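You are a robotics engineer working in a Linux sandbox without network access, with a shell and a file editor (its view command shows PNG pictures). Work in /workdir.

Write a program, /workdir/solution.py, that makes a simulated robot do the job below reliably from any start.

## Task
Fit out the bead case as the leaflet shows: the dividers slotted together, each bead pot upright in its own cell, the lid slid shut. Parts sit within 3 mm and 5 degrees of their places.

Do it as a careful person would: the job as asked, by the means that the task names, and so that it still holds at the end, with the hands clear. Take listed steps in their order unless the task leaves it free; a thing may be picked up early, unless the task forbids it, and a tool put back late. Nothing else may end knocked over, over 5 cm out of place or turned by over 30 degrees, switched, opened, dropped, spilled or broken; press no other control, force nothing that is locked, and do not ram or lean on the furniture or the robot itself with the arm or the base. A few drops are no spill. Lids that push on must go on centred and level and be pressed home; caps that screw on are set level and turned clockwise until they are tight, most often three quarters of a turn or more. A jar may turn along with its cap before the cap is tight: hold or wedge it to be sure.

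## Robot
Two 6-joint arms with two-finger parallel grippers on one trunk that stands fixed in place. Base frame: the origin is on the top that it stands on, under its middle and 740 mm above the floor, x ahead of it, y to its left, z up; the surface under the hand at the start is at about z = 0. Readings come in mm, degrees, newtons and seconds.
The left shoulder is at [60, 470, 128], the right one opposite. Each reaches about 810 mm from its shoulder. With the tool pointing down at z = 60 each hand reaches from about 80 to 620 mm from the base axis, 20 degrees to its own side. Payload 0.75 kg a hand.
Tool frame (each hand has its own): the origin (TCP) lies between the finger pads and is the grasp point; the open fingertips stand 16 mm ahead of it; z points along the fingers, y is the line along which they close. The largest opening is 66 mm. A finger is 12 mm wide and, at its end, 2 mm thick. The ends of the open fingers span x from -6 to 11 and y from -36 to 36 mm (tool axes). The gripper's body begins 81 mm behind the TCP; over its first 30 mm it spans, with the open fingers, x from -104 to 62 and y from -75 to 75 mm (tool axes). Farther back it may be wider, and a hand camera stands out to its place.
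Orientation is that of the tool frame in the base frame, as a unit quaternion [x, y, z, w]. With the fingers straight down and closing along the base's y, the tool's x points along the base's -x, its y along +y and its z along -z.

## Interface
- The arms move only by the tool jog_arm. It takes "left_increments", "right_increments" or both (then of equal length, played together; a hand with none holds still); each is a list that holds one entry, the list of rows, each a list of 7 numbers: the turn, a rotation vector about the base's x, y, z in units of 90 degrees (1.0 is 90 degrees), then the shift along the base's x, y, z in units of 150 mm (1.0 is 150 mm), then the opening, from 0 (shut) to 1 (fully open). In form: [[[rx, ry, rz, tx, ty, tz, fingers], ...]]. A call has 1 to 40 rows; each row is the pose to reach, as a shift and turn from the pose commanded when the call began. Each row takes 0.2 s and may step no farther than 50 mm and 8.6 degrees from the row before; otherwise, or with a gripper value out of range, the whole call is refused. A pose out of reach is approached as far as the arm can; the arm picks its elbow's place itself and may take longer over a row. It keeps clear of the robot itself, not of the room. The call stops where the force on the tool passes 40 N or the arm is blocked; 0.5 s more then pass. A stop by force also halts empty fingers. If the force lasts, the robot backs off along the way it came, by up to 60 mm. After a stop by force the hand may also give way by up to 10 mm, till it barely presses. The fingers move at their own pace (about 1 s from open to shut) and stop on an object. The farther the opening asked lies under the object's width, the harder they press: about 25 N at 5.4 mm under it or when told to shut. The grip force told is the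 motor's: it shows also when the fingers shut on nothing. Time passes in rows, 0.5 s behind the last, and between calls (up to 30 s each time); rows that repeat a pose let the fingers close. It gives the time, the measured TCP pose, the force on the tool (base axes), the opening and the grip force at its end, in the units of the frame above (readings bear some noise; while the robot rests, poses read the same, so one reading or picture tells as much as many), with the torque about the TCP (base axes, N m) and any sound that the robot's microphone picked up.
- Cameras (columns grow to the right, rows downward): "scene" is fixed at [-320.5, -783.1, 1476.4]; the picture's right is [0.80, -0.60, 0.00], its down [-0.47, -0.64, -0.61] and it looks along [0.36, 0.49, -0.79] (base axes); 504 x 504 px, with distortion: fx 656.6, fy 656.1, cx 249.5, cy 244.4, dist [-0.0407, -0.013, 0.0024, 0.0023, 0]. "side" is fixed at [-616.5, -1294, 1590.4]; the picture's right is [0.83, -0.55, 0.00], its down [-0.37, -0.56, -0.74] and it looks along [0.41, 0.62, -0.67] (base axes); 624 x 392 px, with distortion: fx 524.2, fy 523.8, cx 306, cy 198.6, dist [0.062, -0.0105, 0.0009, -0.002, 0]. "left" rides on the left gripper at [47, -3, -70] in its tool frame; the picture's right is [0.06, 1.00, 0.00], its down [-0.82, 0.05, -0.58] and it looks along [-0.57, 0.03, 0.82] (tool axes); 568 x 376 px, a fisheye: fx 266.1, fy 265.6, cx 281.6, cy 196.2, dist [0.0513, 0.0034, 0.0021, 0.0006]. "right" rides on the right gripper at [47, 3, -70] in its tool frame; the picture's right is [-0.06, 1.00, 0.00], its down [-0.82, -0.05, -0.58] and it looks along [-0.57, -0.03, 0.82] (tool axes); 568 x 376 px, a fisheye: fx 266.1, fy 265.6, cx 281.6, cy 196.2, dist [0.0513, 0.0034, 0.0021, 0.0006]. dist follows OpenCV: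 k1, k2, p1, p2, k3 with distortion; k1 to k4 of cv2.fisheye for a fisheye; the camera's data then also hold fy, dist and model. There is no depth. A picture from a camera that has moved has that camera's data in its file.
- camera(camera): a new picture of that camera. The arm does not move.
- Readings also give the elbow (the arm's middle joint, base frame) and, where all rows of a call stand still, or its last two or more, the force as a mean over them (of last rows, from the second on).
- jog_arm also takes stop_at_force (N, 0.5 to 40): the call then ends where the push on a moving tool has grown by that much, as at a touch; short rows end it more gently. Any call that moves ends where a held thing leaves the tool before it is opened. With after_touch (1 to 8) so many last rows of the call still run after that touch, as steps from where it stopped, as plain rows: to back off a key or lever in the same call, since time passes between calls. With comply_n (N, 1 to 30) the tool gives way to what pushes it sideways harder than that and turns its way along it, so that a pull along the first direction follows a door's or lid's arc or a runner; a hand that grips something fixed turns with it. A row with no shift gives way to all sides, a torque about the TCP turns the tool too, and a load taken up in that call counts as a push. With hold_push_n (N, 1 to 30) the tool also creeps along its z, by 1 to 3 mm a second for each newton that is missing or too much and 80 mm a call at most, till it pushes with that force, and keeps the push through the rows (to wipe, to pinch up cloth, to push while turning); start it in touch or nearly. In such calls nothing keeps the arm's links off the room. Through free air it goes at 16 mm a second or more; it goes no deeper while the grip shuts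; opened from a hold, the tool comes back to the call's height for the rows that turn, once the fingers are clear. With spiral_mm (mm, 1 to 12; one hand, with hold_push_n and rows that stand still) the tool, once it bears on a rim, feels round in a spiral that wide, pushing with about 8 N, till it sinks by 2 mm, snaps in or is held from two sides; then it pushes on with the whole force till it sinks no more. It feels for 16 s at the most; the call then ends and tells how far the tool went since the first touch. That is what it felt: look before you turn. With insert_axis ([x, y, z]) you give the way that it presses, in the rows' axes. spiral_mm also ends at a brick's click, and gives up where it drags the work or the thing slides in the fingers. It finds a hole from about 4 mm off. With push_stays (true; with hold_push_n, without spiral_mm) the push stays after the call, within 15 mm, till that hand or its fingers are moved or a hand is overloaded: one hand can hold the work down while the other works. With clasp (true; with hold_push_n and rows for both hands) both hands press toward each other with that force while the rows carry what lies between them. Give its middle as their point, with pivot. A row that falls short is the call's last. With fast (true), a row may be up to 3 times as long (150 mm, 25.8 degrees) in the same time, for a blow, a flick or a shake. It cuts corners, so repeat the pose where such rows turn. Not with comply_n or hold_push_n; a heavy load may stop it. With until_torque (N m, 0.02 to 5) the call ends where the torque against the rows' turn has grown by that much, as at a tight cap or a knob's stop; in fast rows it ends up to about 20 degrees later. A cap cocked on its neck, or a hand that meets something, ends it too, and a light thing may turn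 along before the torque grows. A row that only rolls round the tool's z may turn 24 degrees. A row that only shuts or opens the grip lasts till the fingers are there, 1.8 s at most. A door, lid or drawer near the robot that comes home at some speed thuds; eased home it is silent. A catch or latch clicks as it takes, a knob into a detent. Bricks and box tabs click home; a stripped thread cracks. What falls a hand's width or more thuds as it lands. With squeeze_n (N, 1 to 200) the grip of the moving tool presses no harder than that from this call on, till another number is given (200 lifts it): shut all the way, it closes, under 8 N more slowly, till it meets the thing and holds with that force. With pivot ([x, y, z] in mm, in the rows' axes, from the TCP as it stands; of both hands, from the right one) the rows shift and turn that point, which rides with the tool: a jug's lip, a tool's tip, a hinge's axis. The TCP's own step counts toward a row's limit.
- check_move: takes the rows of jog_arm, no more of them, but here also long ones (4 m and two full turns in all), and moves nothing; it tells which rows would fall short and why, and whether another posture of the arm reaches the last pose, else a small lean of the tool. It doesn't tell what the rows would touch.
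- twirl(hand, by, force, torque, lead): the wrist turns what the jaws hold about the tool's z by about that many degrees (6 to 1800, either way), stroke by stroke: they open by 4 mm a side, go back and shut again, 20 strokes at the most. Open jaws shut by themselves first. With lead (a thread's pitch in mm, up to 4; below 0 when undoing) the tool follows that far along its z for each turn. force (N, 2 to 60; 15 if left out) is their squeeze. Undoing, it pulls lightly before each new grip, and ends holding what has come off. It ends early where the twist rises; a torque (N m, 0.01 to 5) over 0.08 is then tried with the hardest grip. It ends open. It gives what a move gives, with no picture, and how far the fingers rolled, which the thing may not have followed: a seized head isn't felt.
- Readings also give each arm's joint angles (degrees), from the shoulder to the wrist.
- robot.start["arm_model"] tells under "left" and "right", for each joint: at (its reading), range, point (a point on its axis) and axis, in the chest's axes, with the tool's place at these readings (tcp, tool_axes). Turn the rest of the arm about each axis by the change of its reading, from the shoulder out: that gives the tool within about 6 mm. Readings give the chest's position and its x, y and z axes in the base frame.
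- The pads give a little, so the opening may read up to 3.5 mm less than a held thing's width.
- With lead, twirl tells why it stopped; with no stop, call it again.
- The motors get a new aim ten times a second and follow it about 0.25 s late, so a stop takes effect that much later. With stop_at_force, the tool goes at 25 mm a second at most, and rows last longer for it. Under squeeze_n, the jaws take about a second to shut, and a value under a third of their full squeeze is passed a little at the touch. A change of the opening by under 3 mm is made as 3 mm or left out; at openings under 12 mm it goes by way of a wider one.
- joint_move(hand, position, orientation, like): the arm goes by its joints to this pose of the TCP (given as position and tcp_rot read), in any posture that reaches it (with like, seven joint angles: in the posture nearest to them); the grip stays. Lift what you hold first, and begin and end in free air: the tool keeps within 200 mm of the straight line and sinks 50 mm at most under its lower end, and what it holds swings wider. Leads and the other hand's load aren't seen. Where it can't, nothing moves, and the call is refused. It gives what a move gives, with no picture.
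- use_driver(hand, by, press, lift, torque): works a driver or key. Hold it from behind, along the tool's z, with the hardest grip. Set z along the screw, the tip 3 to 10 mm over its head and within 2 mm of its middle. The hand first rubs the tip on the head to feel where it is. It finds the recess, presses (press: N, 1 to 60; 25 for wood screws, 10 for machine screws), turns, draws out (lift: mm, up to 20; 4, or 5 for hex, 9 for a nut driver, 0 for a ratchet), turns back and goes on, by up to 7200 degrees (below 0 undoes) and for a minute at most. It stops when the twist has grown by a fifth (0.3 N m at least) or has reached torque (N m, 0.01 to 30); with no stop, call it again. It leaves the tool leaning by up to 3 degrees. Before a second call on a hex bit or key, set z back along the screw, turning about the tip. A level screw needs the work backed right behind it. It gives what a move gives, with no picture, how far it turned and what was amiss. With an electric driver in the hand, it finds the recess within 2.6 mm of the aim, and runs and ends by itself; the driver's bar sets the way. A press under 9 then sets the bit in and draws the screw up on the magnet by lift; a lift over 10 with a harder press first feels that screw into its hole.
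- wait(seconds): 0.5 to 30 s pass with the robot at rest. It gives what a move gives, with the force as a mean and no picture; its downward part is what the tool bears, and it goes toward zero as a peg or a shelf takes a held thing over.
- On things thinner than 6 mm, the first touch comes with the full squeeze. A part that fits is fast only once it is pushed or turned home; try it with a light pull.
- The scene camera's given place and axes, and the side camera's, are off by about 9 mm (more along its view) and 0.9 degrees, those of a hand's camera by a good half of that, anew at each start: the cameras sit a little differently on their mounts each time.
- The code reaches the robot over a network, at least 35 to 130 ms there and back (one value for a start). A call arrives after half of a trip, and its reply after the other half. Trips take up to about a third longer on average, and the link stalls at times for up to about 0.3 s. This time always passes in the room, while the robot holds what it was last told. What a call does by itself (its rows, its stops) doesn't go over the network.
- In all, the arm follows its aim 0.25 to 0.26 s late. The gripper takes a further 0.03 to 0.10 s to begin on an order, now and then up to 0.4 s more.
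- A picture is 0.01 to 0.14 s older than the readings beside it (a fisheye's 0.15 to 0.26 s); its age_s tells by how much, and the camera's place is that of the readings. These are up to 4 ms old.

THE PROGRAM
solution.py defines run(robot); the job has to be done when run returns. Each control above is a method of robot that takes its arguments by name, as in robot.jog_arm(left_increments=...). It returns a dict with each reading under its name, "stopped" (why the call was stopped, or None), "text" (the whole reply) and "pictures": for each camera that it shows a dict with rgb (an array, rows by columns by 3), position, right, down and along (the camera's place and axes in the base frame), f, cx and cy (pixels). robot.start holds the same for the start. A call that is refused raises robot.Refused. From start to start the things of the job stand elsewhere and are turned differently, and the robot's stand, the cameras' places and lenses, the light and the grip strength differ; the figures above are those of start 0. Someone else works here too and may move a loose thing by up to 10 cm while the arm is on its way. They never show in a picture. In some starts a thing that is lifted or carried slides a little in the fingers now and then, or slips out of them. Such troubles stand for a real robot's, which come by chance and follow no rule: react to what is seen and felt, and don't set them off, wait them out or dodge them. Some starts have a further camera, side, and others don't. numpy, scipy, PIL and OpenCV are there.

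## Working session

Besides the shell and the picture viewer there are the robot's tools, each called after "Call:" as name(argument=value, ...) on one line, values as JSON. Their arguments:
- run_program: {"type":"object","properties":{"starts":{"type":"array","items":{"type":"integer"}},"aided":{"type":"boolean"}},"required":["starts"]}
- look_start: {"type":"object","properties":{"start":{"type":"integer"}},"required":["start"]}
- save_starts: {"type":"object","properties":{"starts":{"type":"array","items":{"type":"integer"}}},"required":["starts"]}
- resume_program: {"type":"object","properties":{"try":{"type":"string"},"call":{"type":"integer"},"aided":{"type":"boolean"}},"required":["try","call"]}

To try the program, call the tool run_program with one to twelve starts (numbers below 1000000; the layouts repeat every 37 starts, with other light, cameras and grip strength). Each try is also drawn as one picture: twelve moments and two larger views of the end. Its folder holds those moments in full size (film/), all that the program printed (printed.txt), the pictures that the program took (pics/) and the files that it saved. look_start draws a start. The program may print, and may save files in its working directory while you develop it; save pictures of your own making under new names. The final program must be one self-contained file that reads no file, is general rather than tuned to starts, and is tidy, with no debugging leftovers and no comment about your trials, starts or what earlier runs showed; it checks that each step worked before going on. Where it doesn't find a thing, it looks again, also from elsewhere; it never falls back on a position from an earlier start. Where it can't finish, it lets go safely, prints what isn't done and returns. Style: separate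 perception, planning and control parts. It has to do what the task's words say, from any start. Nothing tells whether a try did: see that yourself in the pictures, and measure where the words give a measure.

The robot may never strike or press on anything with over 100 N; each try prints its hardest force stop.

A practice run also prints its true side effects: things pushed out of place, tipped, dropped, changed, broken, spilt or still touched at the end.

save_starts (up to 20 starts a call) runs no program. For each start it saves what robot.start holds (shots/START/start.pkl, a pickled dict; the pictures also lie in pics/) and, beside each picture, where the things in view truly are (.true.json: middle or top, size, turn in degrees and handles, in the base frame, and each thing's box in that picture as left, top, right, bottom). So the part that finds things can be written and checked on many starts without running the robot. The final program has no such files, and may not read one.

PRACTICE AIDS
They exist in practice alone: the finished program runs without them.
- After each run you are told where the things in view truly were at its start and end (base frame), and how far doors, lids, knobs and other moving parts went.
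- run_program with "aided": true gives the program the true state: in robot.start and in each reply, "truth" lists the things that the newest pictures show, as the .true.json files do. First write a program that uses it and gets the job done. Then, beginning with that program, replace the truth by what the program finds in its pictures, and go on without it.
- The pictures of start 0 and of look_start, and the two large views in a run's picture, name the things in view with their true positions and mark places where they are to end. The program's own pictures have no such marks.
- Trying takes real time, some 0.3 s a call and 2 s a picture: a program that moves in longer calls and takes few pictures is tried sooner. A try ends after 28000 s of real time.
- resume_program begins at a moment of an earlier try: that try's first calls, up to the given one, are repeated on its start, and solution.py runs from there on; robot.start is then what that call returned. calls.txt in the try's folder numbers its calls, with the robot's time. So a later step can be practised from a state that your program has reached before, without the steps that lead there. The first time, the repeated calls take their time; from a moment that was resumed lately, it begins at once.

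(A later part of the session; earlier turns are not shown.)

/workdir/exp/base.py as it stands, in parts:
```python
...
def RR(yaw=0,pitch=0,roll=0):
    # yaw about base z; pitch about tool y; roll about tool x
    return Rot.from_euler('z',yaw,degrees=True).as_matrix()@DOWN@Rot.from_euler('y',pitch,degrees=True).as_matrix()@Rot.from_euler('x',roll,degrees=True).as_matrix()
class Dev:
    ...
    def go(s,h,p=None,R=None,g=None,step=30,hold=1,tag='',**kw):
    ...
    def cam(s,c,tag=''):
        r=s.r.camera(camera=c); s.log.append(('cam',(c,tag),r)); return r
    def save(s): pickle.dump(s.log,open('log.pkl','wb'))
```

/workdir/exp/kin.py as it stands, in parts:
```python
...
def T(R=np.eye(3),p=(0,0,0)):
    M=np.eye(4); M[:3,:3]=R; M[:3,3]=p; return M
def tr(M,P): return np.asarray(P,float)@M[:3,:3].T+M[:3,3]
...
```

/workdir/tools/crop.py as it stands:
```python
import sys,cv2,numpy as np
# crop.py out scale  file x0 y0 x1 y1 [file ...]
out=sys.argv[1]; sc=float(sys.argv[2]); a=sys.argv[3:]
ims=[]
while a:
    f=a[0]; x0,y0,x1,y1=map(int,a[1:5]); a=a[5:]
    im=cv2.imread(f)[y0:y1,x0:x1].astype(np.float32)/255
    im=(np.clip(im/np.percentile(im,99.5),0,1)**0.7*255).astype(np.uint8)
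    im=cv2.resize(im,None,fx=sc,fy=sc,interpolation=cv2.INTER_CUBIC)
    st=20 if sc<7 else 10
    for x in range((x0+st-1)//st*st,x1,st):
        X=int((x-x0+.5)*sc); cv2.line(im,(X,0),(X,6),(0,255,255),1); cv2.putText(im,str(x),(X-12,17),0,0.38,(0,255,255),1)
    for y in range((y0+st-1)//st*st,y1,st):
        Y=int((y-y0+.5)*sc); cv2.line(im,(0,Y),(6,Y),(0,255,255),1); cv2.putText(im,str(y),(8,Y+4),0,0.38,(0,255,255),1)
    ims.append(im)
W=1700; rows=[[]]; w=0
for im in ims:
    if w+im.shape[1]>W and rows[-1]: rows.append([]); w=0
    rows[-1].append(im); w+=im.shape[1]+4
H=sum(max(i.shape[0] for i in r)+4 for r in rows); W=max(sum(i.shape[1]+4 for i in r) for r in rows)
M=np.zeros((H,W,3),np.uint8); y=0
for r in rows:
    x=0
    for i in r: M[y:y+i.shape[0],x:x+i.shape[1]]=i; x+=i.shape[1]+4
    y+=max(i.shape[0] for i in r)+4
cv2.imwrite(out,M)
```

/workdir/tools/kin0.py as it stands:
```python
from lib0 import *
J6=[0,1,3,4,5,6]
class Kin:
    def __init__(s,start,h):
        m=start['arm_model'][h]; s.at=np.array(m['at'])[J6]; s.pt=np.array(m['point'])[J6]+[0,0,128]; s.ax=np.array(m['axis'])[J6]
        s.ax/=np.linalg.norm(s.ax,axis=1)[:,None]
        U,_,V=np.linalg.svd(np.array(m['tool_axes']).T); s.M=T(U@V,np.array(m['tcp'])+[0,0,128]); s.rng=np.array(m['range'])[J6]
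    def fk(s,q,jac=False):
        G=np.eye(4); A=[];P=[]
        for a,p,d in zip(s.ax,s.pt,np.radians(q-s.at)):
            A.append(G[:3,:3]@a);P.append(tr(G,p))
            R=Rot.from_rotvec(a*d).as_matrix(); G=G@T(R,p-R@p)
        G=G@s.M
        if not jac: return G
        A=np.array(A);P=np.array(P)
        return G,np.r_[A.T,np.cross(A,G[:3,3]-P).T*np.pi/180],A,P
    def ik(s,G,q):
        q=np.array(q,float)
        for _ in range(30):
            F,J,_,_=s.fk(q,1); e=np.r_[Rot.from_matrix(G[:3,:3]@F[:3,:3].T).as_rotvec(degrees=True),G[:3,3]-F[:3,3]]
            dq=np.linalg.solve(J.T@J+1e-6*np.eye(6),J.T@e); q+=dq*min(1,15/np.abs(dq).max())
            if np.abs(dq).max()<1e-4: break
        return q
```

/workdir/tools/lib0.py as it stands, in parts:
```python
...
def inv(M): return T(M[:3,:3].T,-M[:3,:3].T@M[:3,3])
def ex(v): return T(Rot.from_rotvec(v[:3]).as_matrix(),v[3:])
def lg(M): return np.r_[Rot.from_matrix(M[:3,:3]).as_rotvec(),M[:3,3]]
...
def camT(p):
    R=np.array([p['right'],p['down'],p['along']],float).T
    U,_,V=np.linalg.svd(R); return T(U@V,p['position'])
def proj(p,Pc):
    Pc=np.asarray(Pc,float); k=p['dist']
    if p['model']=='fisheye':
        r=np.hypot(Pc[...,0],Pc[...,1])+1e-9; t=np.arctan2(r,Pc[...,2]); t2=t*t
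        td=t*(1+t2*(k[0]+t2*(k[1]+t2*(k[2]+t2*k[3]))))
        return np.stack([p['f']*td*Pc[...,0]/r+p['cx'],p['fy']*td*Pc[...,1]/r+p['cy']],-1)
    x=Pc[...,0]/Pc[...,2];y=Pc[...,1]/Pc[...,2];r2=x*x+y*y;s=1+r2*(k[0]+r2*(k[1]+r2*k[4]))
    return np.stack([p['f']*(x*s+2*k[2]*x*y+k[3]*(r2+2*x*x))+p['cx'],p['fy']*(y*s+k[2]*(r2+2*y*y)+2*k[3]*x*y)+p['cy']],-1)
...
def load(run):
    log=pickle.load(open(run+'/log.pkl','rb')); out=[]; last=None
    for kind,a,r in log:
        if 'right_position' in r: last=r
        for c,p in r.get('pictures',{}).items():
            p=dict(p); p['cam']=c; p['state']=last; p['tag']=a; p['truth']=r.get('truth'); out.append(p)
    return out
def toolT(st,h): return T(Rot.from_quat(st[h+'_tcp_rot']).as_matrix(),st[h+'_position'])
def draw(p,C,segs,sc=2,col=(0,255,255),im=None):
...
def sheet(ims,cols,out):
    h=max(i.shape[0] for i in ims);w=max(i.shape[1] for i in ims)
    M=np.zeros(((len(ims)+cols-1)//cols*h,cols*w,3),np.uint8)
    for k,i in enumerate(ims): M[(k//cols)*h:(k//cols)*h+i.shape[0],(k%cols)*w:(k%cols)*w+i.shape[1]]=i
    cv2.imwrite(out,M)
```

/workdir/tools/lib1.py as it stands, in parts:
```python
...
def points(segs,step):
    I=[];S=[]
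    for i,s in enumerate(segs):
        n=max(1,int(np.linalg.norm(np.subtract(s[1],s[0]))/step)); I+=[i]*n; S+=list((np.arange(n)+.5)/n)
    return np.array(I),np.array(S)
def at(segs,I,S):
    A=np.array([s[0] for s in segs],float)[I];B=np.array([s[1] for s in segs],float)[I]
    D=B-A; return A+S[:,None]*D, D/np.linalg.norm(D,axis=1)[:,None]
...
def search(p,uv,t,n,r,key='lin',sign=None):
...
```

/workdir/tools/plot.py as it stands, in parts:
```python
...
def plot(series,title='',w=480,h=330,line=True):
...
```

View /workdir/view/a.png

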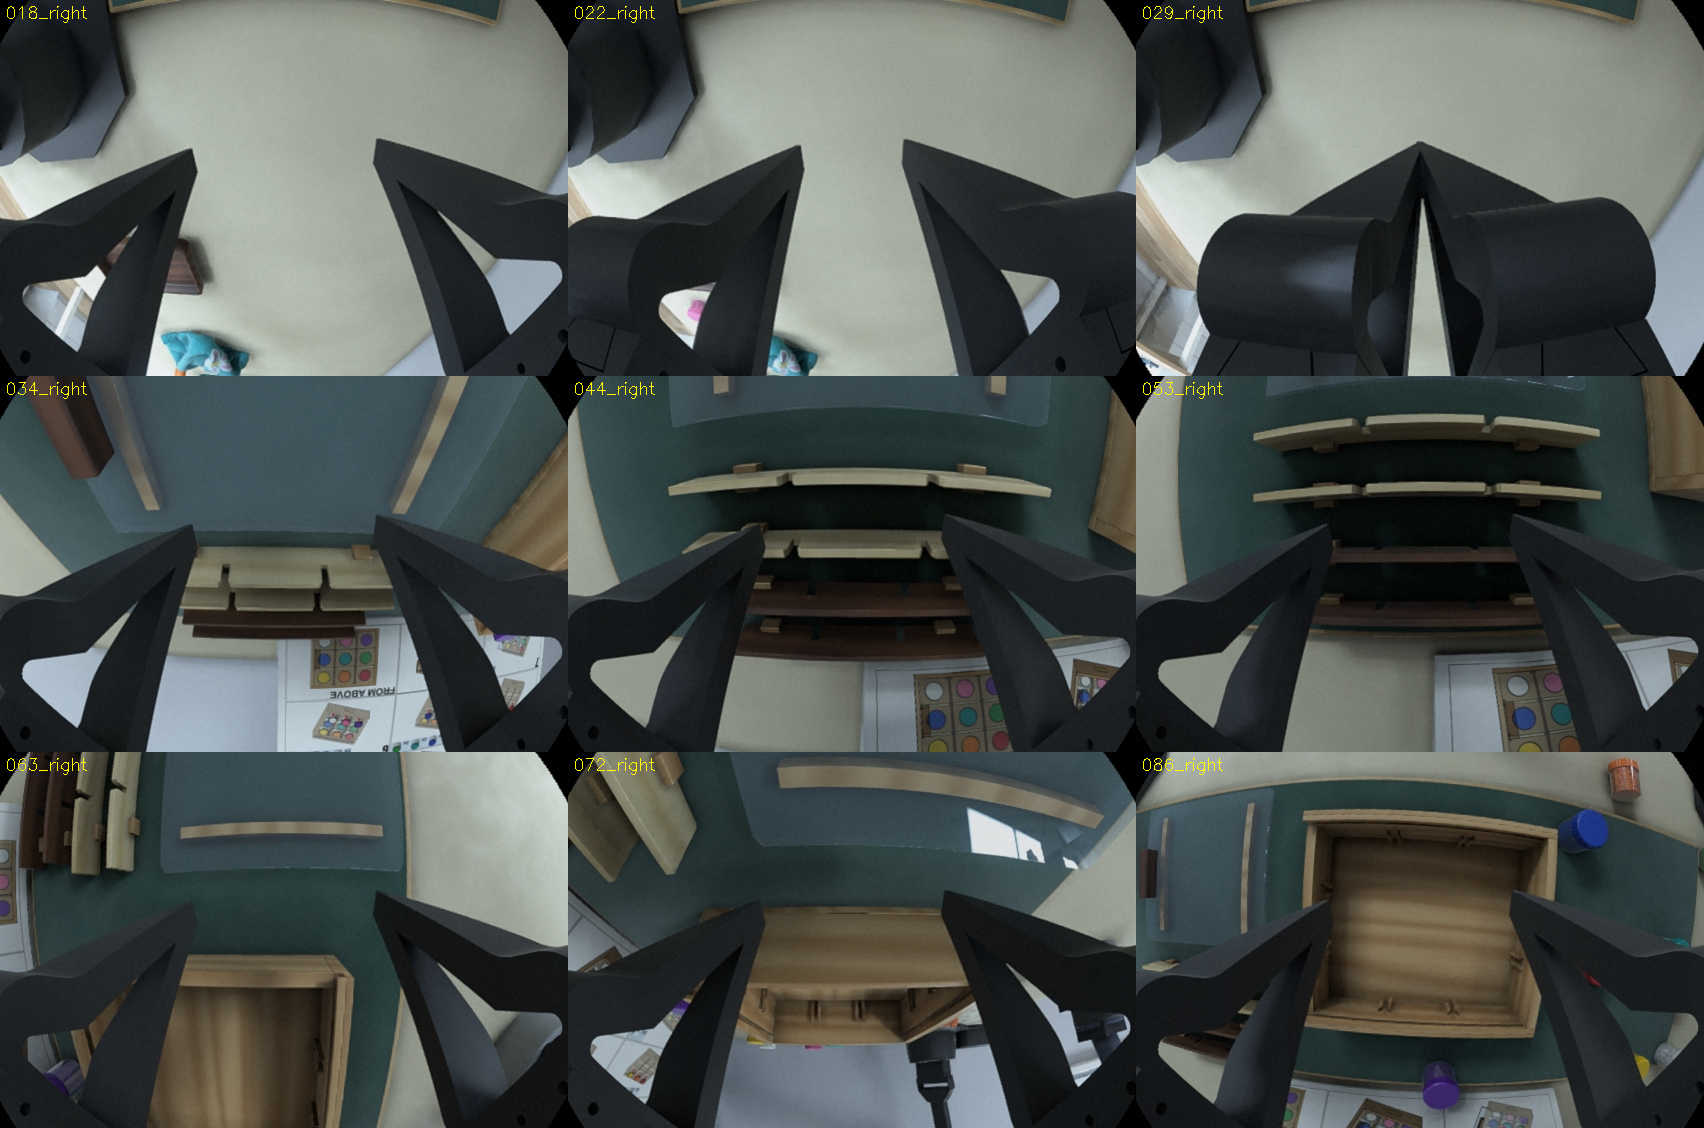

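View /workdir/view/b.png

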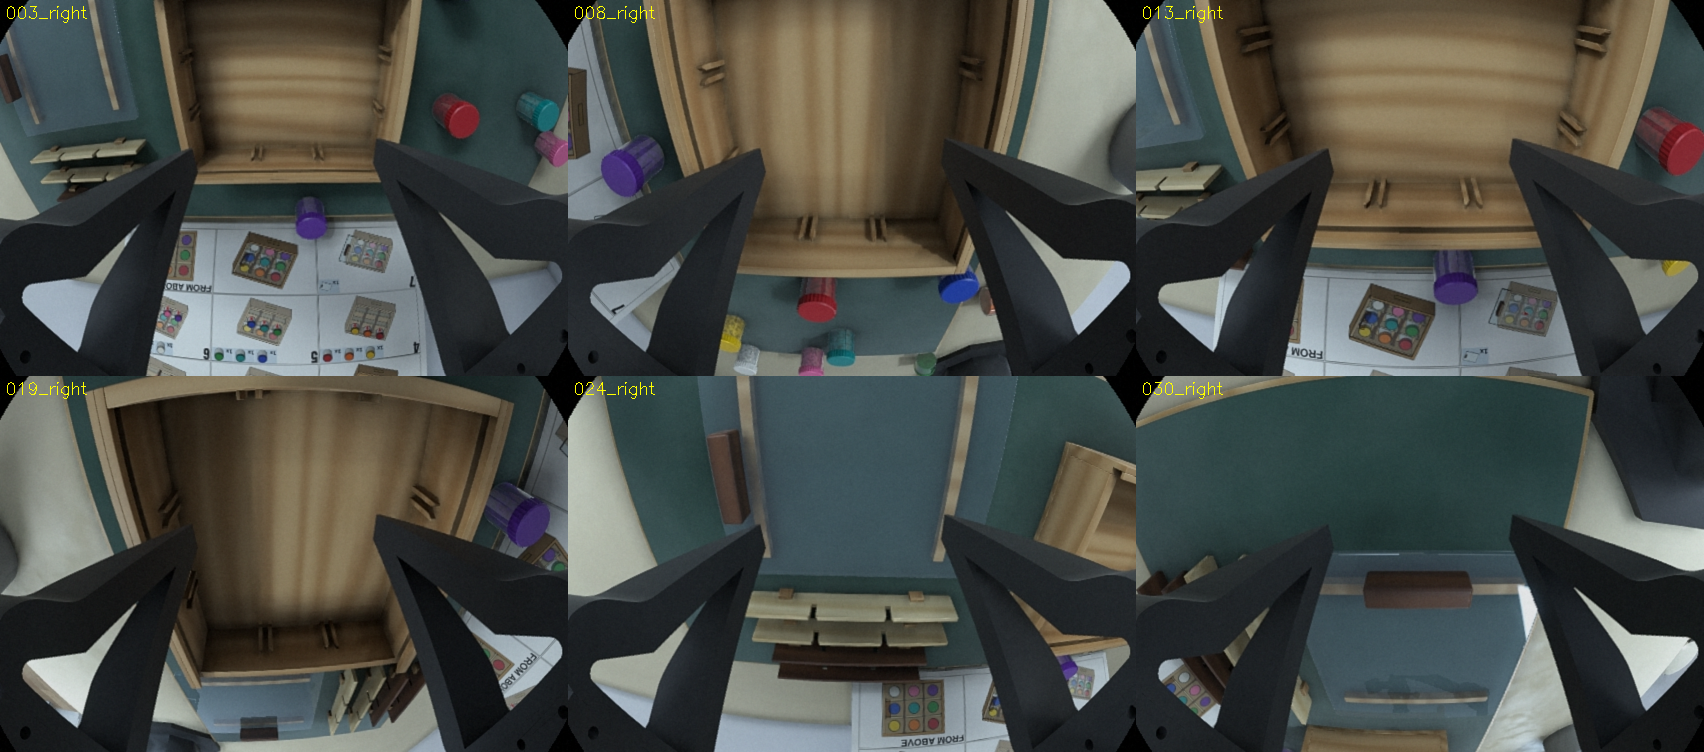

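```bash
cd /workdir; P=runs/005_start8/pics; python3 tools/crop.py view/a.png 3 $P/018_right.png 0 120 280 376 $P/018_right.png 300 120 568 376 $P/027_right.png 20 120 548 376; python3 - <<'E'
import sys; sys.path.insert(0,'tools')
from lib0 import *
for p in load('runs/005_start8'):
    if p['cam']=='right': print(p['tag'],p['state']['right_finger_gap'],end='; ')
E
```

```text
None 66.0; ('right', '') 66.0; ('right', '') 49.9; ('right', '') 35.9; ('right', '') 20.0; ('right', '') 12.0; ('right', '') 0.0; ('right', '') 66.0; ('right', '') 66.0; ('right', '') 66.0; ('right', '') 66.0; ('right', '') 66.0; ('right', '') 66.0; ('right', '') 66.0; ('right', '') 66.0; ('right', '') 66.0; ('right', '') 66.0; ('right', '') 66.0; ('right', '') 66.0; ('right', '') 66.0; 
```

View /workdir/view/a.png

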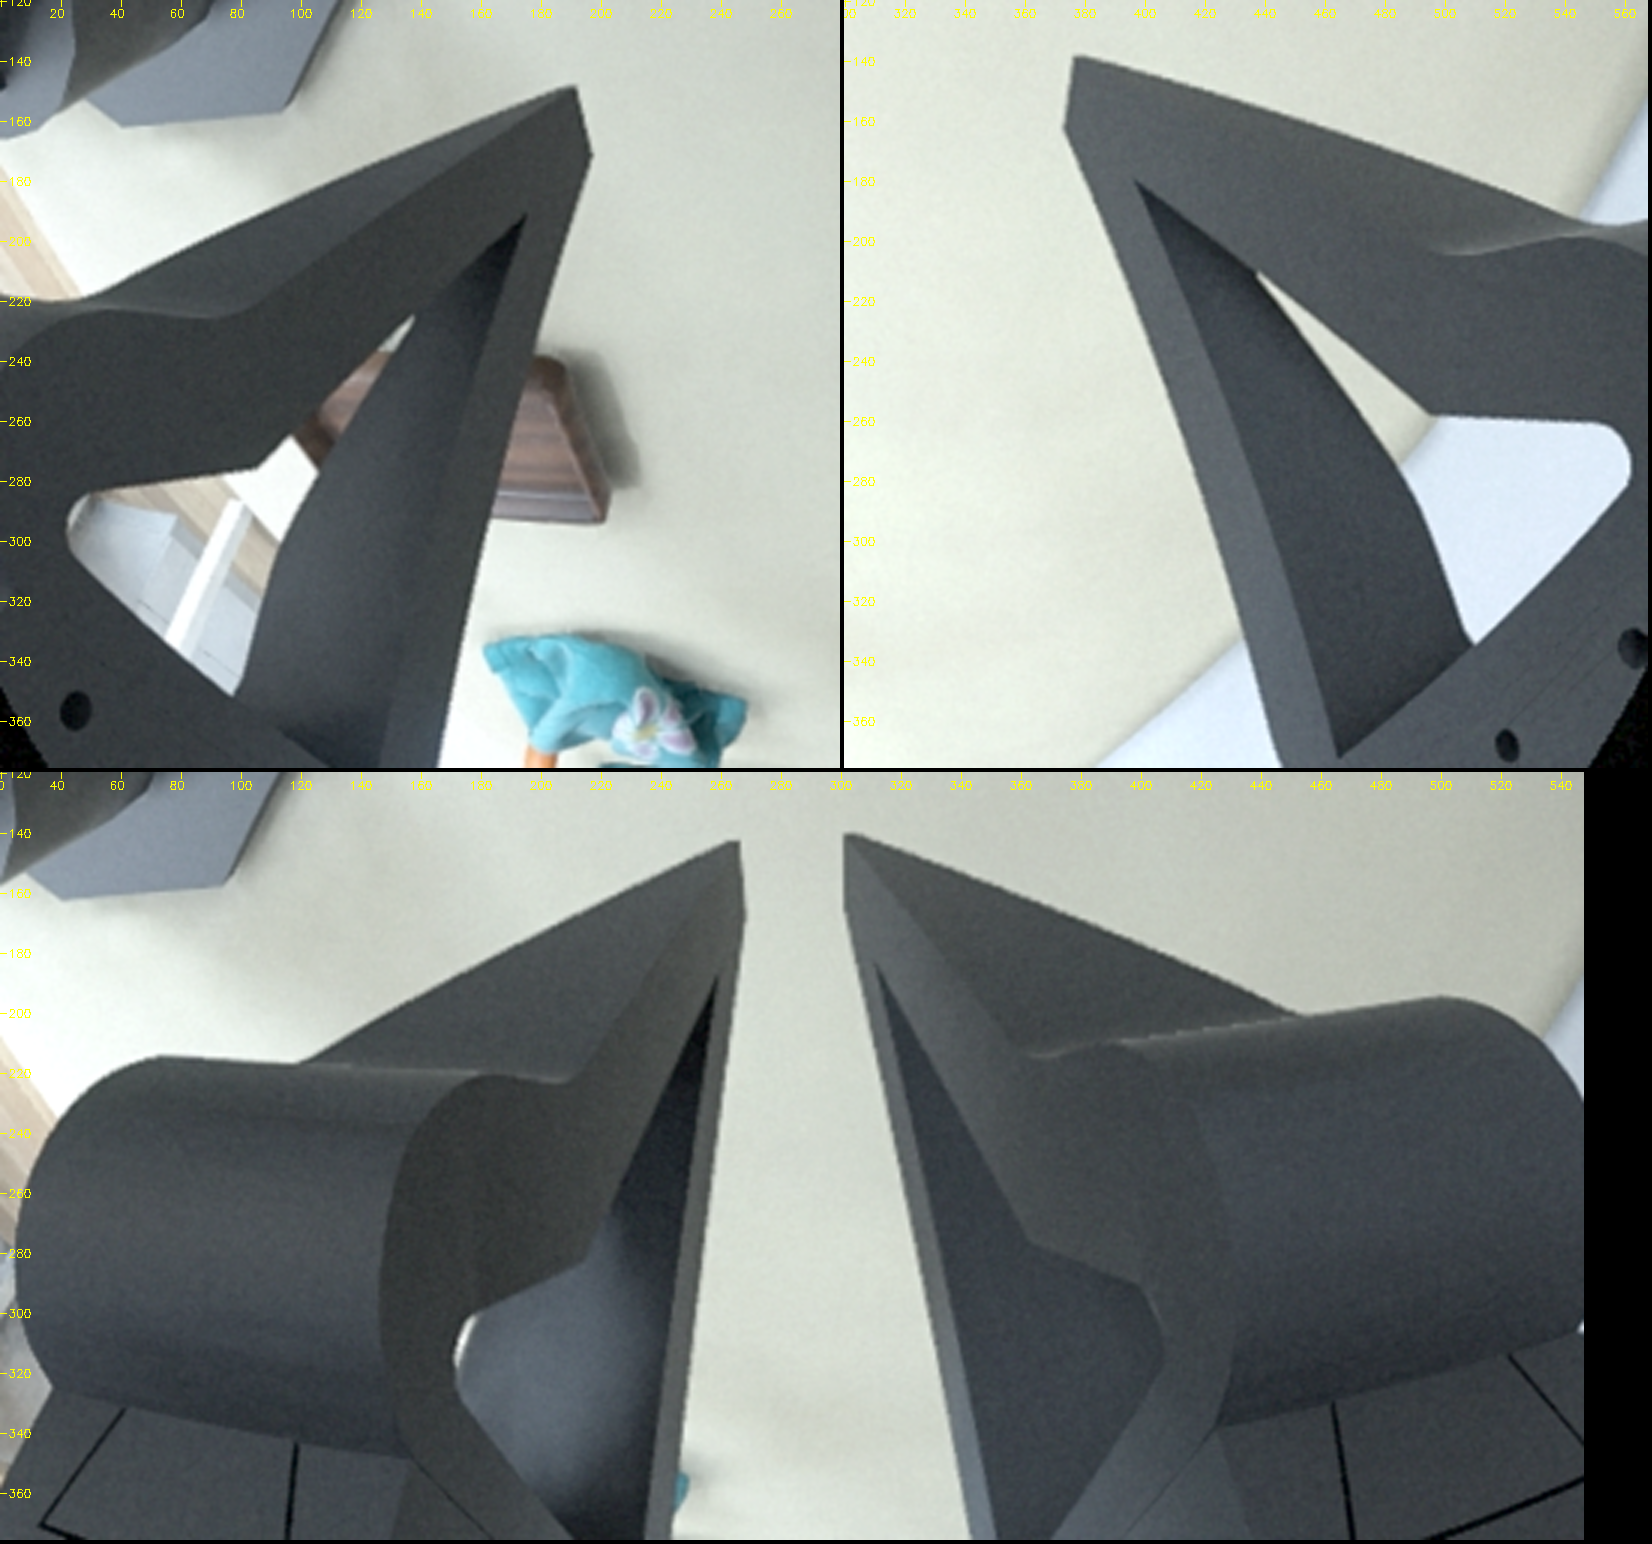

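```bash
cd /workdir; cat exp/base.py > solution.py; cat >> solution.py <<'E'
def run(robot):
    d=Dev(robot); h='right'
    cy=[t for t in robot.start['truth'] if 'case' in t['name']][0]['centre'][1]
    try:
        p=d.cmd['left'][0]; d.go('left',[p[0],p[1],280],hold=0); d.go('left',[330,430,280],RR(),hold=0)
        d.go(h,[305,cy-30,200],RR(90),0)
        d.go(h,[305,cy-30,75],RR(90),0); d.cam(h)
        for k in range(1,9):
            d.go(h,[305-0,cy-30-12*k,70],RR(90),0,step=6)
        d.cam(h)
        d.go(h,[305,cy-30,75],RR(90),0); d.go(h,[305,cy-30,200],RR(90),1); d.cam(h)
    finally: d.save()
E
```

```text
(no output)
```

Call:
run_program(starts=[8], aided=true)

```text
start 8: the program ran to its end; ended at 23 s after 17 calls; force stops 0; side effects: none; picture: runs/009_start8/film.png
truly, at the start (base frame, mm): long divider middle [367.0, -255.0, 26.0], turned -90.0 degrees; long divider middle [399.0, -255.0, 26.0], turned -90.0 degrees; short divider middle [431.0, -255.0, 26.0], turned -90.0 degrees; short divider middle [463.0, -255.0, 26.0], turned -90.0 degrees; red bead pot middle [331.0, 161.0, 32.0], turned 158.0 degrees; orange bead pot middle [122.0, 207.0, 18.0], turned -87.0 degrees; yellow bead pot middle [458.0, 261.0, 32.0], turned -172.0 degrees; green bead pot middle [179.0, 389.0, 18.0], turned -173.0 degrees; teal bead pot middle [313.0, 280.0, 32.0], turned -102.0 degrees; blue bead pot middle [205.0, 134.0, 32.0], turned 25.0 degrees; purple bead pot middle [466.0, 17.0, 32.0], turned -91.0 degrees; pink bead pot middle [358.0, 341.0, 32.0], turned 25.0 degrees; white bead pot middle [461.0, 350.0, 32.0], turned 2.0 degrees; sliding lid middle [257.0, -255.0, 31.0], turned -90.0 degrees; wooden bead case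 middle [305.0, -10.0, 41.0], turned -90.0 degrees; green project board middle [325.0, -40.0, 11.0], turned -90.0 degrees
truly, at the end (base frame, mm): long divider middle [367.0, -255.0, 26.0], turned -90.0 degrees; long divider middle [399.0, -255.0, 26.0], turned -90.0 degrees; short divider middle [431.0, -255.0, 26.0], turned -90.0 degrees; short divider middle [463.0, -255.0, 26.0], turned -90.0 degrees; red bead pot middle [331.0, 161.0, 32.0], turned 158.0 degrees; orange bead pot middle [122.0, 207.0, 18.0], turned -87.0 degrees; yellow bead pot middle [458.0, 261.0, 32.0], turned -172.0 degrees; green bead pot middle [179.0, 389.0, 18.0], turned -173.0 degrees; teal bead pot middle [313.0, 280.0, 32.0], turned -102.0 degrees; blue bead pot middle [205.0, 134.0, 32.0], turned 25.0 degrees; purple bead pot middle [466.0, 17.0, 32.0], turned -91.0 degrees; pink bead pot middle [358.0, 341.0, 32.0], turned 25.0 degrees; white bead pot middle [461.0, 350.0, 32.0], turned 2.0 degrees; sliding lid middle [257.0, -255.0, 31.0], turned -90.0 degrees; wooden bead case middle [303.0, -55.0, 41.0], turned -89.0 degrees; green project board middle [325.0, -40.0, 11.0], turned -90.0 degrees
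 left cmd [353.8 222.  280. ] err [-0.8  0.8 -0.5] [ 0.11  0.11 -0.  ] F [-5.1, 5.1, -5.3] gap 66.0 t 1.1 stop None [] 0.4s
 left cmd [330. 430. 280.] err [ 1.9 -1.3  2.6] [-0.46  0.23 -0.11] F [5.8, -2.1, 3.6] gap 66.0 t 3.3 stop None [] 0.7s
 right cmd [305. -40. 200.] err [-3.1 -1.7  0.1] [-0.73  2.19 -0.16] F [-6.6, -10.1, -4.7] gap 0.0 t 6.7 stop None [] 1.1s
 right cmd [305. -40.  75.] err [-2.5 -2.   4. ] [-0.08  1.86 -0.16] F [0.8, 0.8, 3.5] gap 0.0 t 8.6 stop None [] 0.7s
 right cmd [305. -52.  70.] err [-3.2 -2.1 -8.1] [-1.22  2.35 -0.16] F [4.9, 9.7, -0.9] gap 0.0 t 10.1 stop None [] 0.5s
 right cmd [305. -64.  70.] err [-3.6 -3.2 -7. ] [-1.13  2.43  0.  ] F [4.8, 9.8, -0.7] gap 0.0 t 11.4 stop None [] 0.4s
 right cmd [305. -76.  70.] err [-3.6 -2.5 -6.3] [-1.13  2.43 -0.16] F [5.9, 8.0, -1.4] gap 0.0 t 12.6 stop None [] 0.4s
 right cmd [305. -88.  70.] err [-3.2 -1.2 -5.1] [-0.81  2.27  0.  ] F [5.2, 9.3, -2.3] gap 0.0 t 13.8 stop None [] 0.7s
 right cmd [ 305. -100.   70.] err [-4.7  0.5 -3.9] [-0.65  2.27  0.16] F [5.3, 9.1, -1.0] gap 0.0 t 15.1 stop None [] 0.8s
 right cmd [ 305. -112.   70.] err [-4.5  0.  -3.2] [-0.65  2.43  0.08] F [3.9, 8.4, -1.4] gap 0.0 t 16.3 stop None [] 0.8s
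 right cmd [ 305. -124.   70.] err [-5.   0.8 -2.6] [-0.49  2.43  0.08] F [4.2, 9.2, 0.0] gap 0.0 t 17.6 stop None [] 0.7s
 right cmd [ 305. -136.   70.] err [-4.8  1.8 -1.8] [-0.32  2.27  0.16] F [5.4, 8.6, -1.1] gap 0.0 t 18.8 stop None [] 0.8s
 right cmd [305. -40.  75.] err [-2.4 -6.4  0.6] [-0.49  2.11  0.16] F [-5.1, -8.6, 0.1] gap 0.0 t 20.6 stop None [] 0.7s
 right cmd [305. -40. 200.] err [ 0.3 -2.7 -4.3] [-1.05  2.19  0.32] F [-3.7, -6.7, -3.7] gap 65.5 t 22.4 stop None [] 0.6s
```

```bash
cd /workdir
python3 - <<'E'
import sys; sys.path.insert(0,'tools')
from kin0 import *; from plot import *
np.set_printoptions(precision=2,suppress=True,linewidth=200)
ims=[]
for run in ('006_start8','007_start8'):
    log=pickle.load(open(f'runs/{run}/log.pkl','rb')); K=Kin(log[0][2],'right')
    t=[];Q=[];C=[];tags=[]
    for k,a,r in log:
        if k=='jog' and a[0]=='right':
            q=np.array(r['right_joint angles'])[J6]; c=K.ik(T(a[2],a[1]),q); t.append(r['time']);Q.append(q);C.append(c);tags.append(a[4])
    t,Q,C=map(np.array,(t,Q,C)); print(run,len(t),t[-1],tags[::12])
    if run=='007_start8' or 1:
        m=np.median(C,0)
        for j in range(6):
            ims.append(plot([(t[3:],np.clip(C[3:,j]-m[j],-3,3)),(t[3:],np.clip(Q[3:,j]-m[j],-3,3))],f'{run} j{j} blue cmd, red q',w=850,h=260))
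sheet([ims[i//2+6*(i%2)] for i in range(12)],2,'view/a.png')
E
```

```text
006_start8 241 215.0 ['', (0, array([ 63.61,  29.16,  66.81,  -0.02,  84.06, -27.64])), (0, array([ 61.81,  29.16,  66.81,  -0.02,  84.06, -27.64])), (0, array([ 61.81,  29.16,  66.81,  -0.02,  84.06, -27.64])), (1, array([ 62.41,  31.56,  66.81,  -0.02,  84.06, -27.64])), (1, array([ 62.41,  29.16,  66.81,  -0.02,  84.06, -27.64])), (1, array([ 62.41,  26.76,  66.81,  -0.02,  84.06, -27.64])), (2, array([ 62.41,  29.16,  68.41,  -0.02,  84.06, -27.64])), (2, array([ 62.41,  29.16,  68.41,  -0.02,  84.06, -27.64])), (2, array([ 62.41,  29.16,  63.61,  -0.02,  84.06, -27.64])), (2, array([ 62.41,  29.16,  66.81,  -0.02,  84.06, -27.64])), (3, array([ 62.41,  29.16,  66.81,   3.18,  84.06, -27.64])), (3, array([ 62.41,  29.16,  66.81,  -1.62,  84.06, -27.64])), (3, array([ 62.41,  29.16,  66.81,  -1.62,  84.06, -27.64])), (4, array([ 62.41,  29.16,  66.81,  -0.02,  88.06, -27.64])), (4, array([ 62.41,  29.16,  66.81,  -0.02,  84.06, -27.64])), (4, array([ 62.41,  29.16,  66.81,  -0.02,  80.06, -27.64])), (5, array([ 62.41,  29.16,  66.81,  -0.02,  84.06, -26.04])), (5, array([ 62.41,  29.16,  66.81,  -0.02,  84.06, -26.04])), (5, array([ 62.41,  29.16,  66.81,  -0.02,  84.06, -30.84])), (5, array([ 62.41,  29.16,  66.81,  -0.02,  84.06, -27.64]))]
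007_start8 113 210.6 ['', (1, array([ 62.41,  32.46,  66.81,  -0.02,  84.06, -27.64]), 0), (1, array([ 62.41,  30.06,  66.81,  -0.02,  84.06, -27.64]), 0), (4, array([ 62.41,  29.16,  66.81,  -0.02,  85.46, -27.64]), 0), (4, array([ 62.41,  29.16,  66.81,  -0.02,  85.26, -27.64]), 0), (1, array([ 62.41,  30.36,  66.81,  -0.02,  84.06, -27.64]), 1), (1, array([ 62.41,  32.16,  66.81,  -0.02,  84.06, -27.64]), 1), (1, array([ 62.41,  29.16,  66.81,  -0.02,  84.06, -27.64]), 'still'), (4, array([ 62.41,  29.16,  66.81,  -0.02,  86.26, -27.64]), 1), (4, array([ 62.41,  29.16,  66.81,  -0.02,  84.66, -27.64]), 1)]
```

View /workdir/view/a.png

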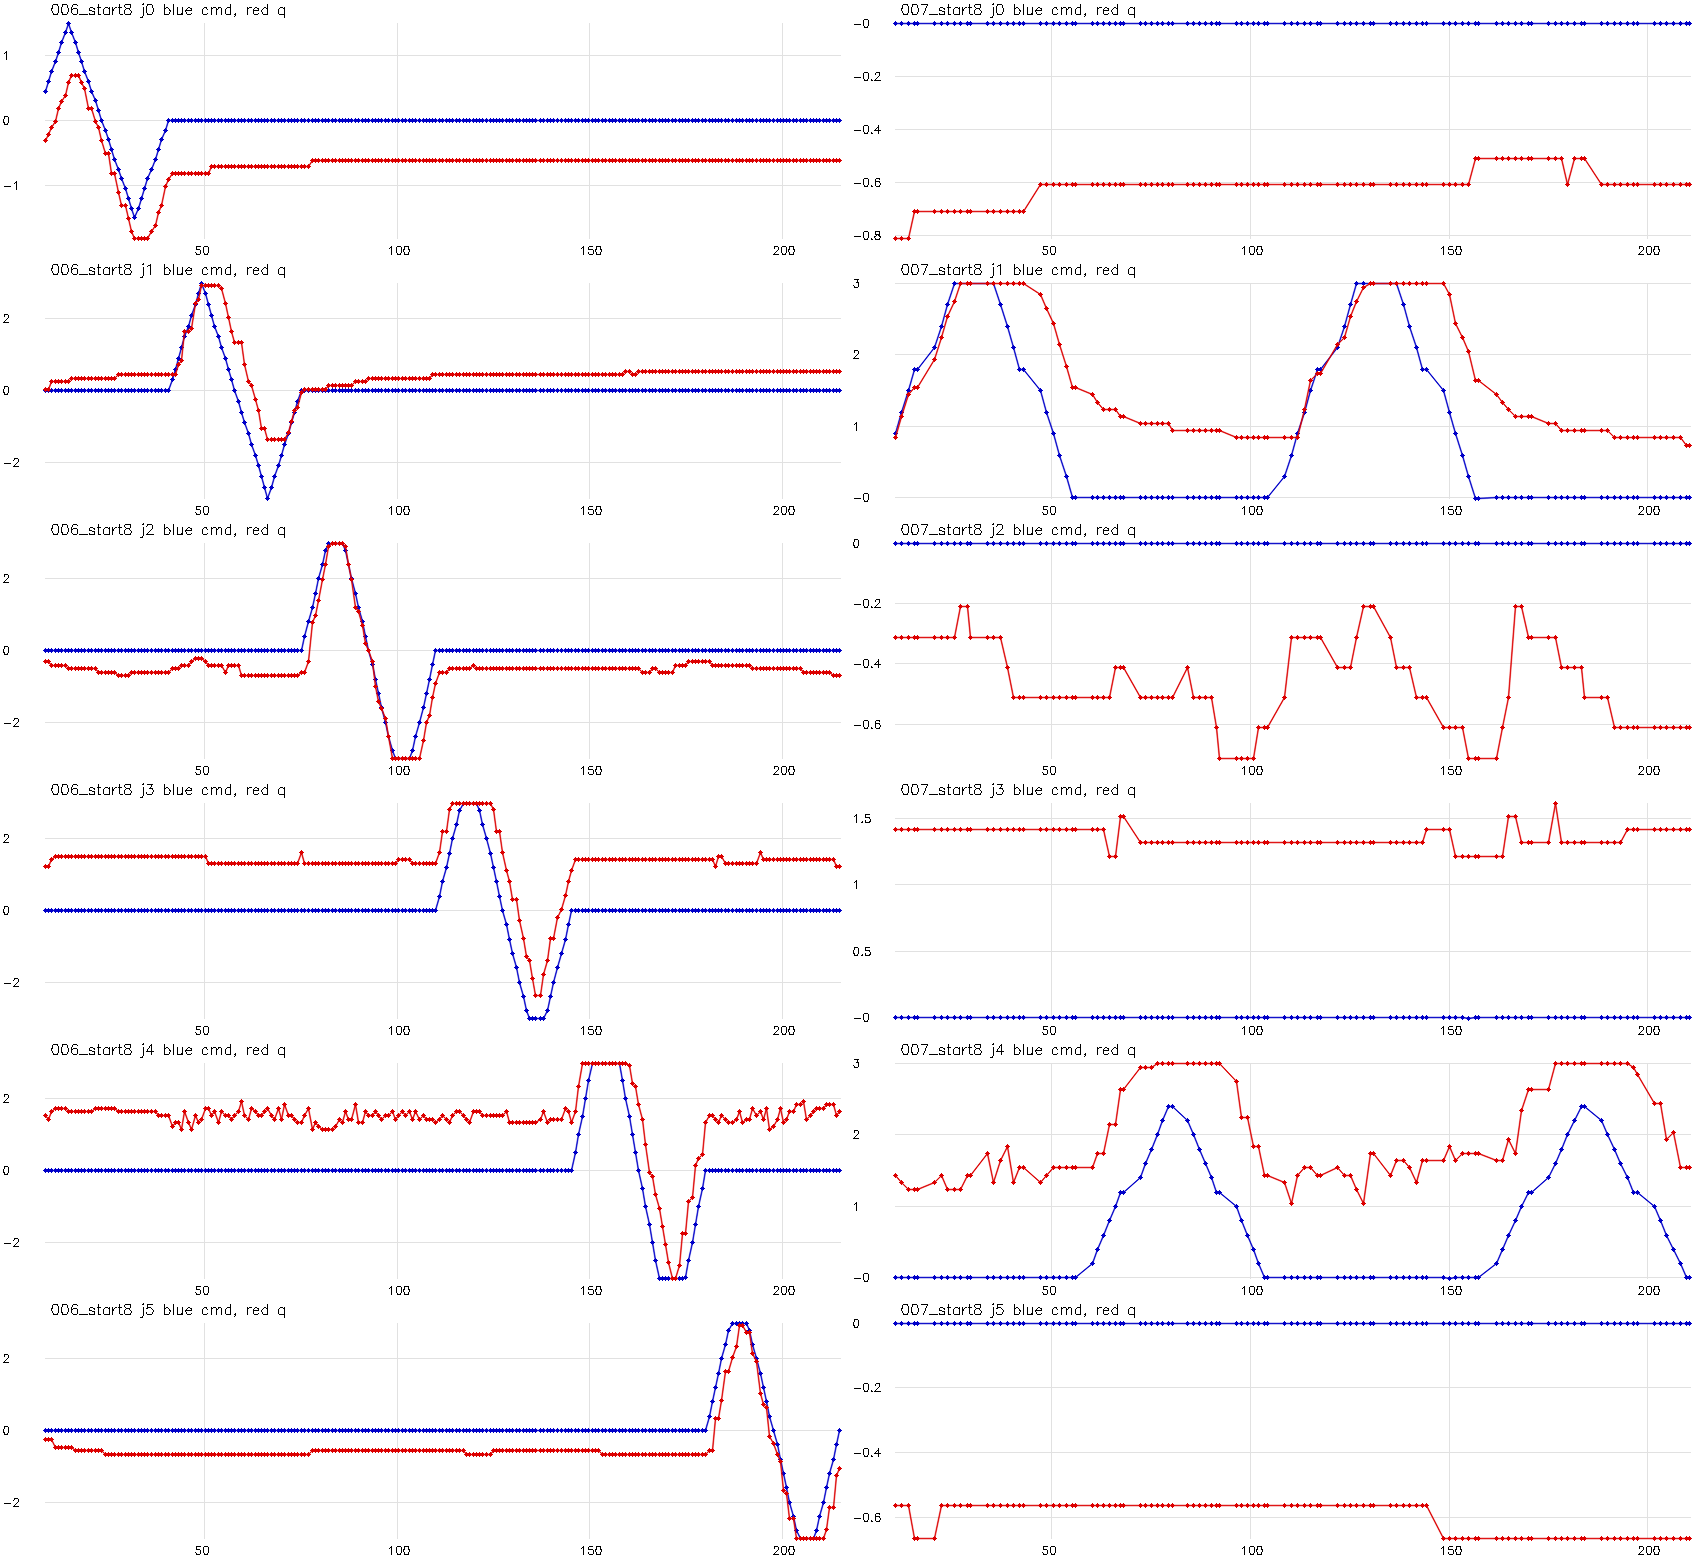

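```bash
cd /workdir; df -h . | tail -1; python3 /tmp/b.py 2>&1 | head -70; python3 - <<'E'
import pickle
d=pickle.load(open('shots/8/start.pkl','rb')); print(d['arm_model']['left']); print([k for k in d])
E
```

```text
/dev/vda        252G  1.9G   80G   3% /
8 right ['off'] rms px 0.38 med 0.33
8 right ['off', 'grav'] rms px 0.35 med 0.32
     X [-0.03  0.23  0.48 -2.61  0.91  2.26]
     off [ 1.21  0.58 -0.22 -2.86 -0.17 -1.85]
     grav [ 0.   -0.02 -0.07 -0.18  0.24  1.77]
8 right ['off', 'grav', 'lin'] rms px 0.34 med 0.30
8 right ['off', 'grav', 'sgn'] rms px 0.33 med 0.30
8 right ['off', 'grav', 'base'] rms px 0.32 med 0.27
8 right ['off', 'grav', 'sin', 'cos'] rms px 0.32 med 0.29
8 left ['off'] rms px 0.40 med 0.37
8 left ['off', 'grav'] rms px 0.38 med 0.33
     X [ 0.34  1.23 -1.53  3.03  2.13 -3.7 ]
     off [-0.04 -0.53 -0.52  0.35 -0.25 -0.54]
     grav [ 0.    0.03  0.16  0.42 -0.01 -0.62]
8 left ['off', 'grav', 'lin'] rms px 0.37 med 0.31
8 left ['off', 'grav', 'sgn'] rms px 0.38 med 0.31
8 left ['off', 'grav', 'base'] rms px 0.34 med 0.29
8 left ['off', 'grav', 'sin', 'cos'] rms px 0.34 med 0.30
0 right ['off'] rms px 1.01 med 0.78
0 right ['off', 'grav'] rms px 0.79 med 0.54
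     X [-0.19  0.75  0.03 -1.6   4.97 -6.07]
     off [-0.61 -1.25  4.44  2.97 -0.41 -1.7 ]
     grav [ 0.    0.09 -1.04  0.45  0.37 -2.5 ]
0 right ['off', 'grav', 'lin'] rms px 0.73 med 0.52
0 right ['off', 'grav', 'sgn'] rms px 0.77 med 0.55
0 right ['off', 'grav', 'base'] rms px 0.64 med 0.40
0 right ['off', 'grav', 'sin', 'cos'] rms px 0.72 med 0.51
0 left ['off'] rms px 0.49 med 0.46
0 left ['off', 'grav'] rms px 0.47 med 0.45
     X [ 0.2   1.3  -1.66 -0.19  3.93 -0.94]
     off [-0.61 -0.41  0.64  1.16  1.38  2.3 ]
     grav [ 0.   -0.03 -0.25  0.45  0.42  1.6 ]
0 left ['off', 'grav', 'lin'] rms px 0.46 med 0.45
0 left ['off', 'grav', 'sgn'] rms px 0.46 med 0.45
0 left ['off', 'grav', 'base'] rms px 0.27 med 0.23
0 left ['off', 'grav', 'sin', 'cos'] rms px 0.44 med 0.43
3 right ['off'] rms px 0.75 med 0.46
3 right ['off', 'grav'] rms px 0.58 med 0.47
     X [ 0.04  1.03 -1.35  1.2   4.67 -1.96]
     off [-0.1   1.67  2.11 -1.59  1.86 -0.69]
     grav [ 0.   -0.12 -0.69 -0.63  0.86 -0.23]
3 right ['off', 'grav', 'lin'] rms px 0.53 med 0.47
3 right ['off', 'grav', 'sgn'] rms px 0.57 med 0.50
3 right ['off', 'grav', 'base'] rms px 0.44 med 0.40
3 right ['off', 'grav', 'sin', 'cos'] rms px 0.51 med 0.45
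3 left ['off'] rms px 0.57 med 0.51
3 left ['off', 'grav'] rms px 0.50 med 0.46
     X [-0.37 -0.69  0.53 -0.74  2.05 -2.37]
     off [-1.37 -1.19  1.87  4.24 -0.57 -0.23]
     grav [ 0.    0.03 -0.32  0.72  0.32  1.74]
3 left ['off', 'grav', 'lin'] rms px 0.49 med 0.44
3 left ['off', 'grav', 'sgn'] rms px 0.50 med 0.46
3 left ['off', 'grav', 'base'] rms px 0.41 med 0.35
3 left ['off', 'grav', 'sin', 'cos'] rms px 0.47 med 0.43
{'at': [40.16, 5.7, 0.0, 81.56, -0.01, 94.0, 39.8], 'range': [[-175.0, 175.0], [-104.0, 70.0], [0.0, 0.0], [2.0, 178.0], [-175.0, 175.0], [-105.0, 126.0], [-175.0, 175.0]], 'point': [[60.0, 470.0, -48.0], [60.0, 470.0, 0.0], [60.0, 470.0, 0.0], [128.1, 412.6, 292.6], [280.7, 283.7, 302.2], [357.1, 219.3, 307.0], [355.3, 220.8, 202.2]], 'axis': [[0.0, 0.0, -1.0], [0.6449, 0.7643, 0.0], [0.0, 0.0, 0.0], [0.6449, 0.7643, 0.0], [-0.7634, 0.6442, -0.0478], [0.6449, 0.7643, 0.0002], [0.0167, -0.0144, 0.9998]], 'slides': [False, False, False, False, False, False, False], 'tcp': [353.8, 222.2, 107.3], 'tool_axes': [[-0.9999, 0.0053, 0.0159], [0.0055, 0.9999, 0.0143], [-0.0159, 0.0144, -0.9998]]}
['stopped', 'text', 'time', 'left_position', 'left_tcp_rot', 'left_ft_force', 'left_torque', 'left_finger_gap', 'left_gripper_force', 'left_joint angles', 'left_elbow', 'right_position', 'right_tcp_rot', 'right_ft_force', 'right_torque', 'right_finger_gap', 'right_gripper_force', 'right_joint angles', 'right_elbow', 'chest position', 'chest axes', 'pictures', 'arm_model']
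```

```bash
cd /workdir; cat > /tmp/f.py <<'E'
import sys; sys.path.insert(0,'tools')
from lib1 import *
np.set_printoptions(precision=2,suppress=True,linewidth=200)
ps=[p for p in load('runs/005_start8') if p['cam']=='right'][1:7]
sc=np.array([np.pi/180]*3+[1]*3)
X0=inv(toolT(ps[0]['state'],'right'))@camT(ps[0]); X=X0@ex(np.array([-0.03,0.23,0.48,-2.61,0.91,2.26])*sc)
print('nominal',lg(X0)/sc,'kin',lg(X)/sc)
for p in ps:
    p['lin']=cv2.GaussianBlur(p['rgb'].astype(np.float32),(0,0),0.6); p['g']=p['state']['right_finger_gap']
# hand-picked corners: (gap index, side, point, uv)
obs=[(0,-1,0,(191.5,148.5)),(0,-1,1,(197,171.5)),(0,1,0,(376.5,138)),(0,1,1,(373,162)),(4,-1,0,(266,142.5)),(4,-1,1,(268,167)),(4,1,0,(301,140)),(4,1,1,(301,164))]
def cam(v): return T(Rot.from_euler('z',v[0],degrees=True).as_matrix(),[0,v[1],0])@X
def f(v):
    P=v[2:].reshape(2,3); return np.concatenate([proj(ps[i],tr(inv(cam(v)),[P[k,0],s*(ps[i]['g']/2+P[k,1]),P[k,2]]))-uv for i,s,k,uv in obs])
r=least_squares(f,[0,0,8,0,16,-3,0,16]); print(r.x,r.fun)
def segs(v,g):
    xn,xf,zt,s0,xa,sa,xc,sc_=v[8:]
    o=[]
    for s in(-1,1):
        y=lambda t:s*(g/2+t)
        a=np.array([xn,y(s0+1.5),zt]);b=np.array([xa,y(sa),-24.]); o.append((a+(b-a)*.05,a+(b-a)*.75))
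        a=np.array([xn,y(s0),zt]);b=np.array([xf,y(s0),zt]); o.append((a+(b-a)*.15,a+(b-a)*.85))
        a=b;b=np.array([xc,y(sc_),-54.]); o.append((a+(b-a)*.04,b))
    return o
v=np.r_[r.x[:2],np.zeros(6),r.x[2],r.x[5],r.x[4],r.x[3],20,20,-12,1]
def C(v): return cam(v)@ex(v[2:8]*sc)
for rad in(14,8,4,2,1.5):
    M=[]
    for p in ps[:5]:
        sg=segs(v,p['g']); I,S=points(sg,1.); P,D=at(sg,I,S); Pc=tr(inv(C(v)),P); uv=proj(p,Pc); t=proj(p,tr(inv(C(v)),P+D*.1))-uv; t/=np.linalg.norm(t,axis=1)[:,None]; n=np.c_[-t[:,1],t[:,0]]
        off,st=search(p,uv,t,n,rad); ok=(uv[:,1]<370)&(st>.2); M.append((I[ok],S[ok],n[ok],(uv+off[:,None]*n)[ok]))
    def f(v): return np.concatenate([((proj(p,tr(inv(C(v)),at(segs(v,p['g']),I,S)[0]))-tg)*n).sum(1) for p,(I,S,n,tg) in zip(ps,M)]+[v[2:8]*[5,5,5,5,5,5]])
    r=least_squares(f,v,loss='cauchy',f_scale=rad/5); v=r.x; print(rad,v,np.median(abs(r.fun)))
ims=[draw(p,C(v),segs(v,p['g']),sc=2)[200:] for p in ps[::2]]
sheet(ims,1,'view/a.png'); pickle.dump((v,C(v)),open('/tmp/finger.pkl','wb'))
E
python3 /tmp/f.py
```

```text
nominal [-26.84 -28.5   90.26  46.01   2.13 -70.68] kin [-27.19 -28.27  90.65  44.13  -0.6  -69.35]
[-0.36  1.74  7.53  0.06 15.7  -2.11  0.01 15.75] [-0.22 -0.15  0.14 -0.12 -0.23 -0.07  0.17 -0.27 -0.22 -0.13  0.26 -0.43 -0.17  0.39  0.3   0.76]
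14 [ -0.53   1.95   0.01  -0.07  -0.05  -0.    -0.01   0.01   7.84  -2.03  15.16  -0.23  15.04  20.82 -25.45   6.16] 0.1272001322136349
8 [ -0.51   2.02  -0.01  -0.11  -0.07  -0.    -0.     0.     7.57  -2.41  15.72  -0.06  15.41  19.33 -27.7    7.04] 0.09146910740930206
4 [ -0.52   2.05  -0.    -0.13  -0.06  -0.    -0.     0.     7.58  -2.4   15.71  -0.07  15.36  19.5  -27.77   7.06] 0.08687749760834965
2 [ -0.57   2.1   -0.    -0.16  -0.02  -0.    -0.     0.     7.59  -2.39  15.71  -0.07  15.34  19.57 -27.79   7.07] 0.08601220129329404
1.5 [ -0.58   2.11  -0.    -0.17  -0.01   0.     0.    -0.     7.59  -2.39  15.71  -0.07  15.32  19.65 -27.78   7.07] 0.08323799722980145
```

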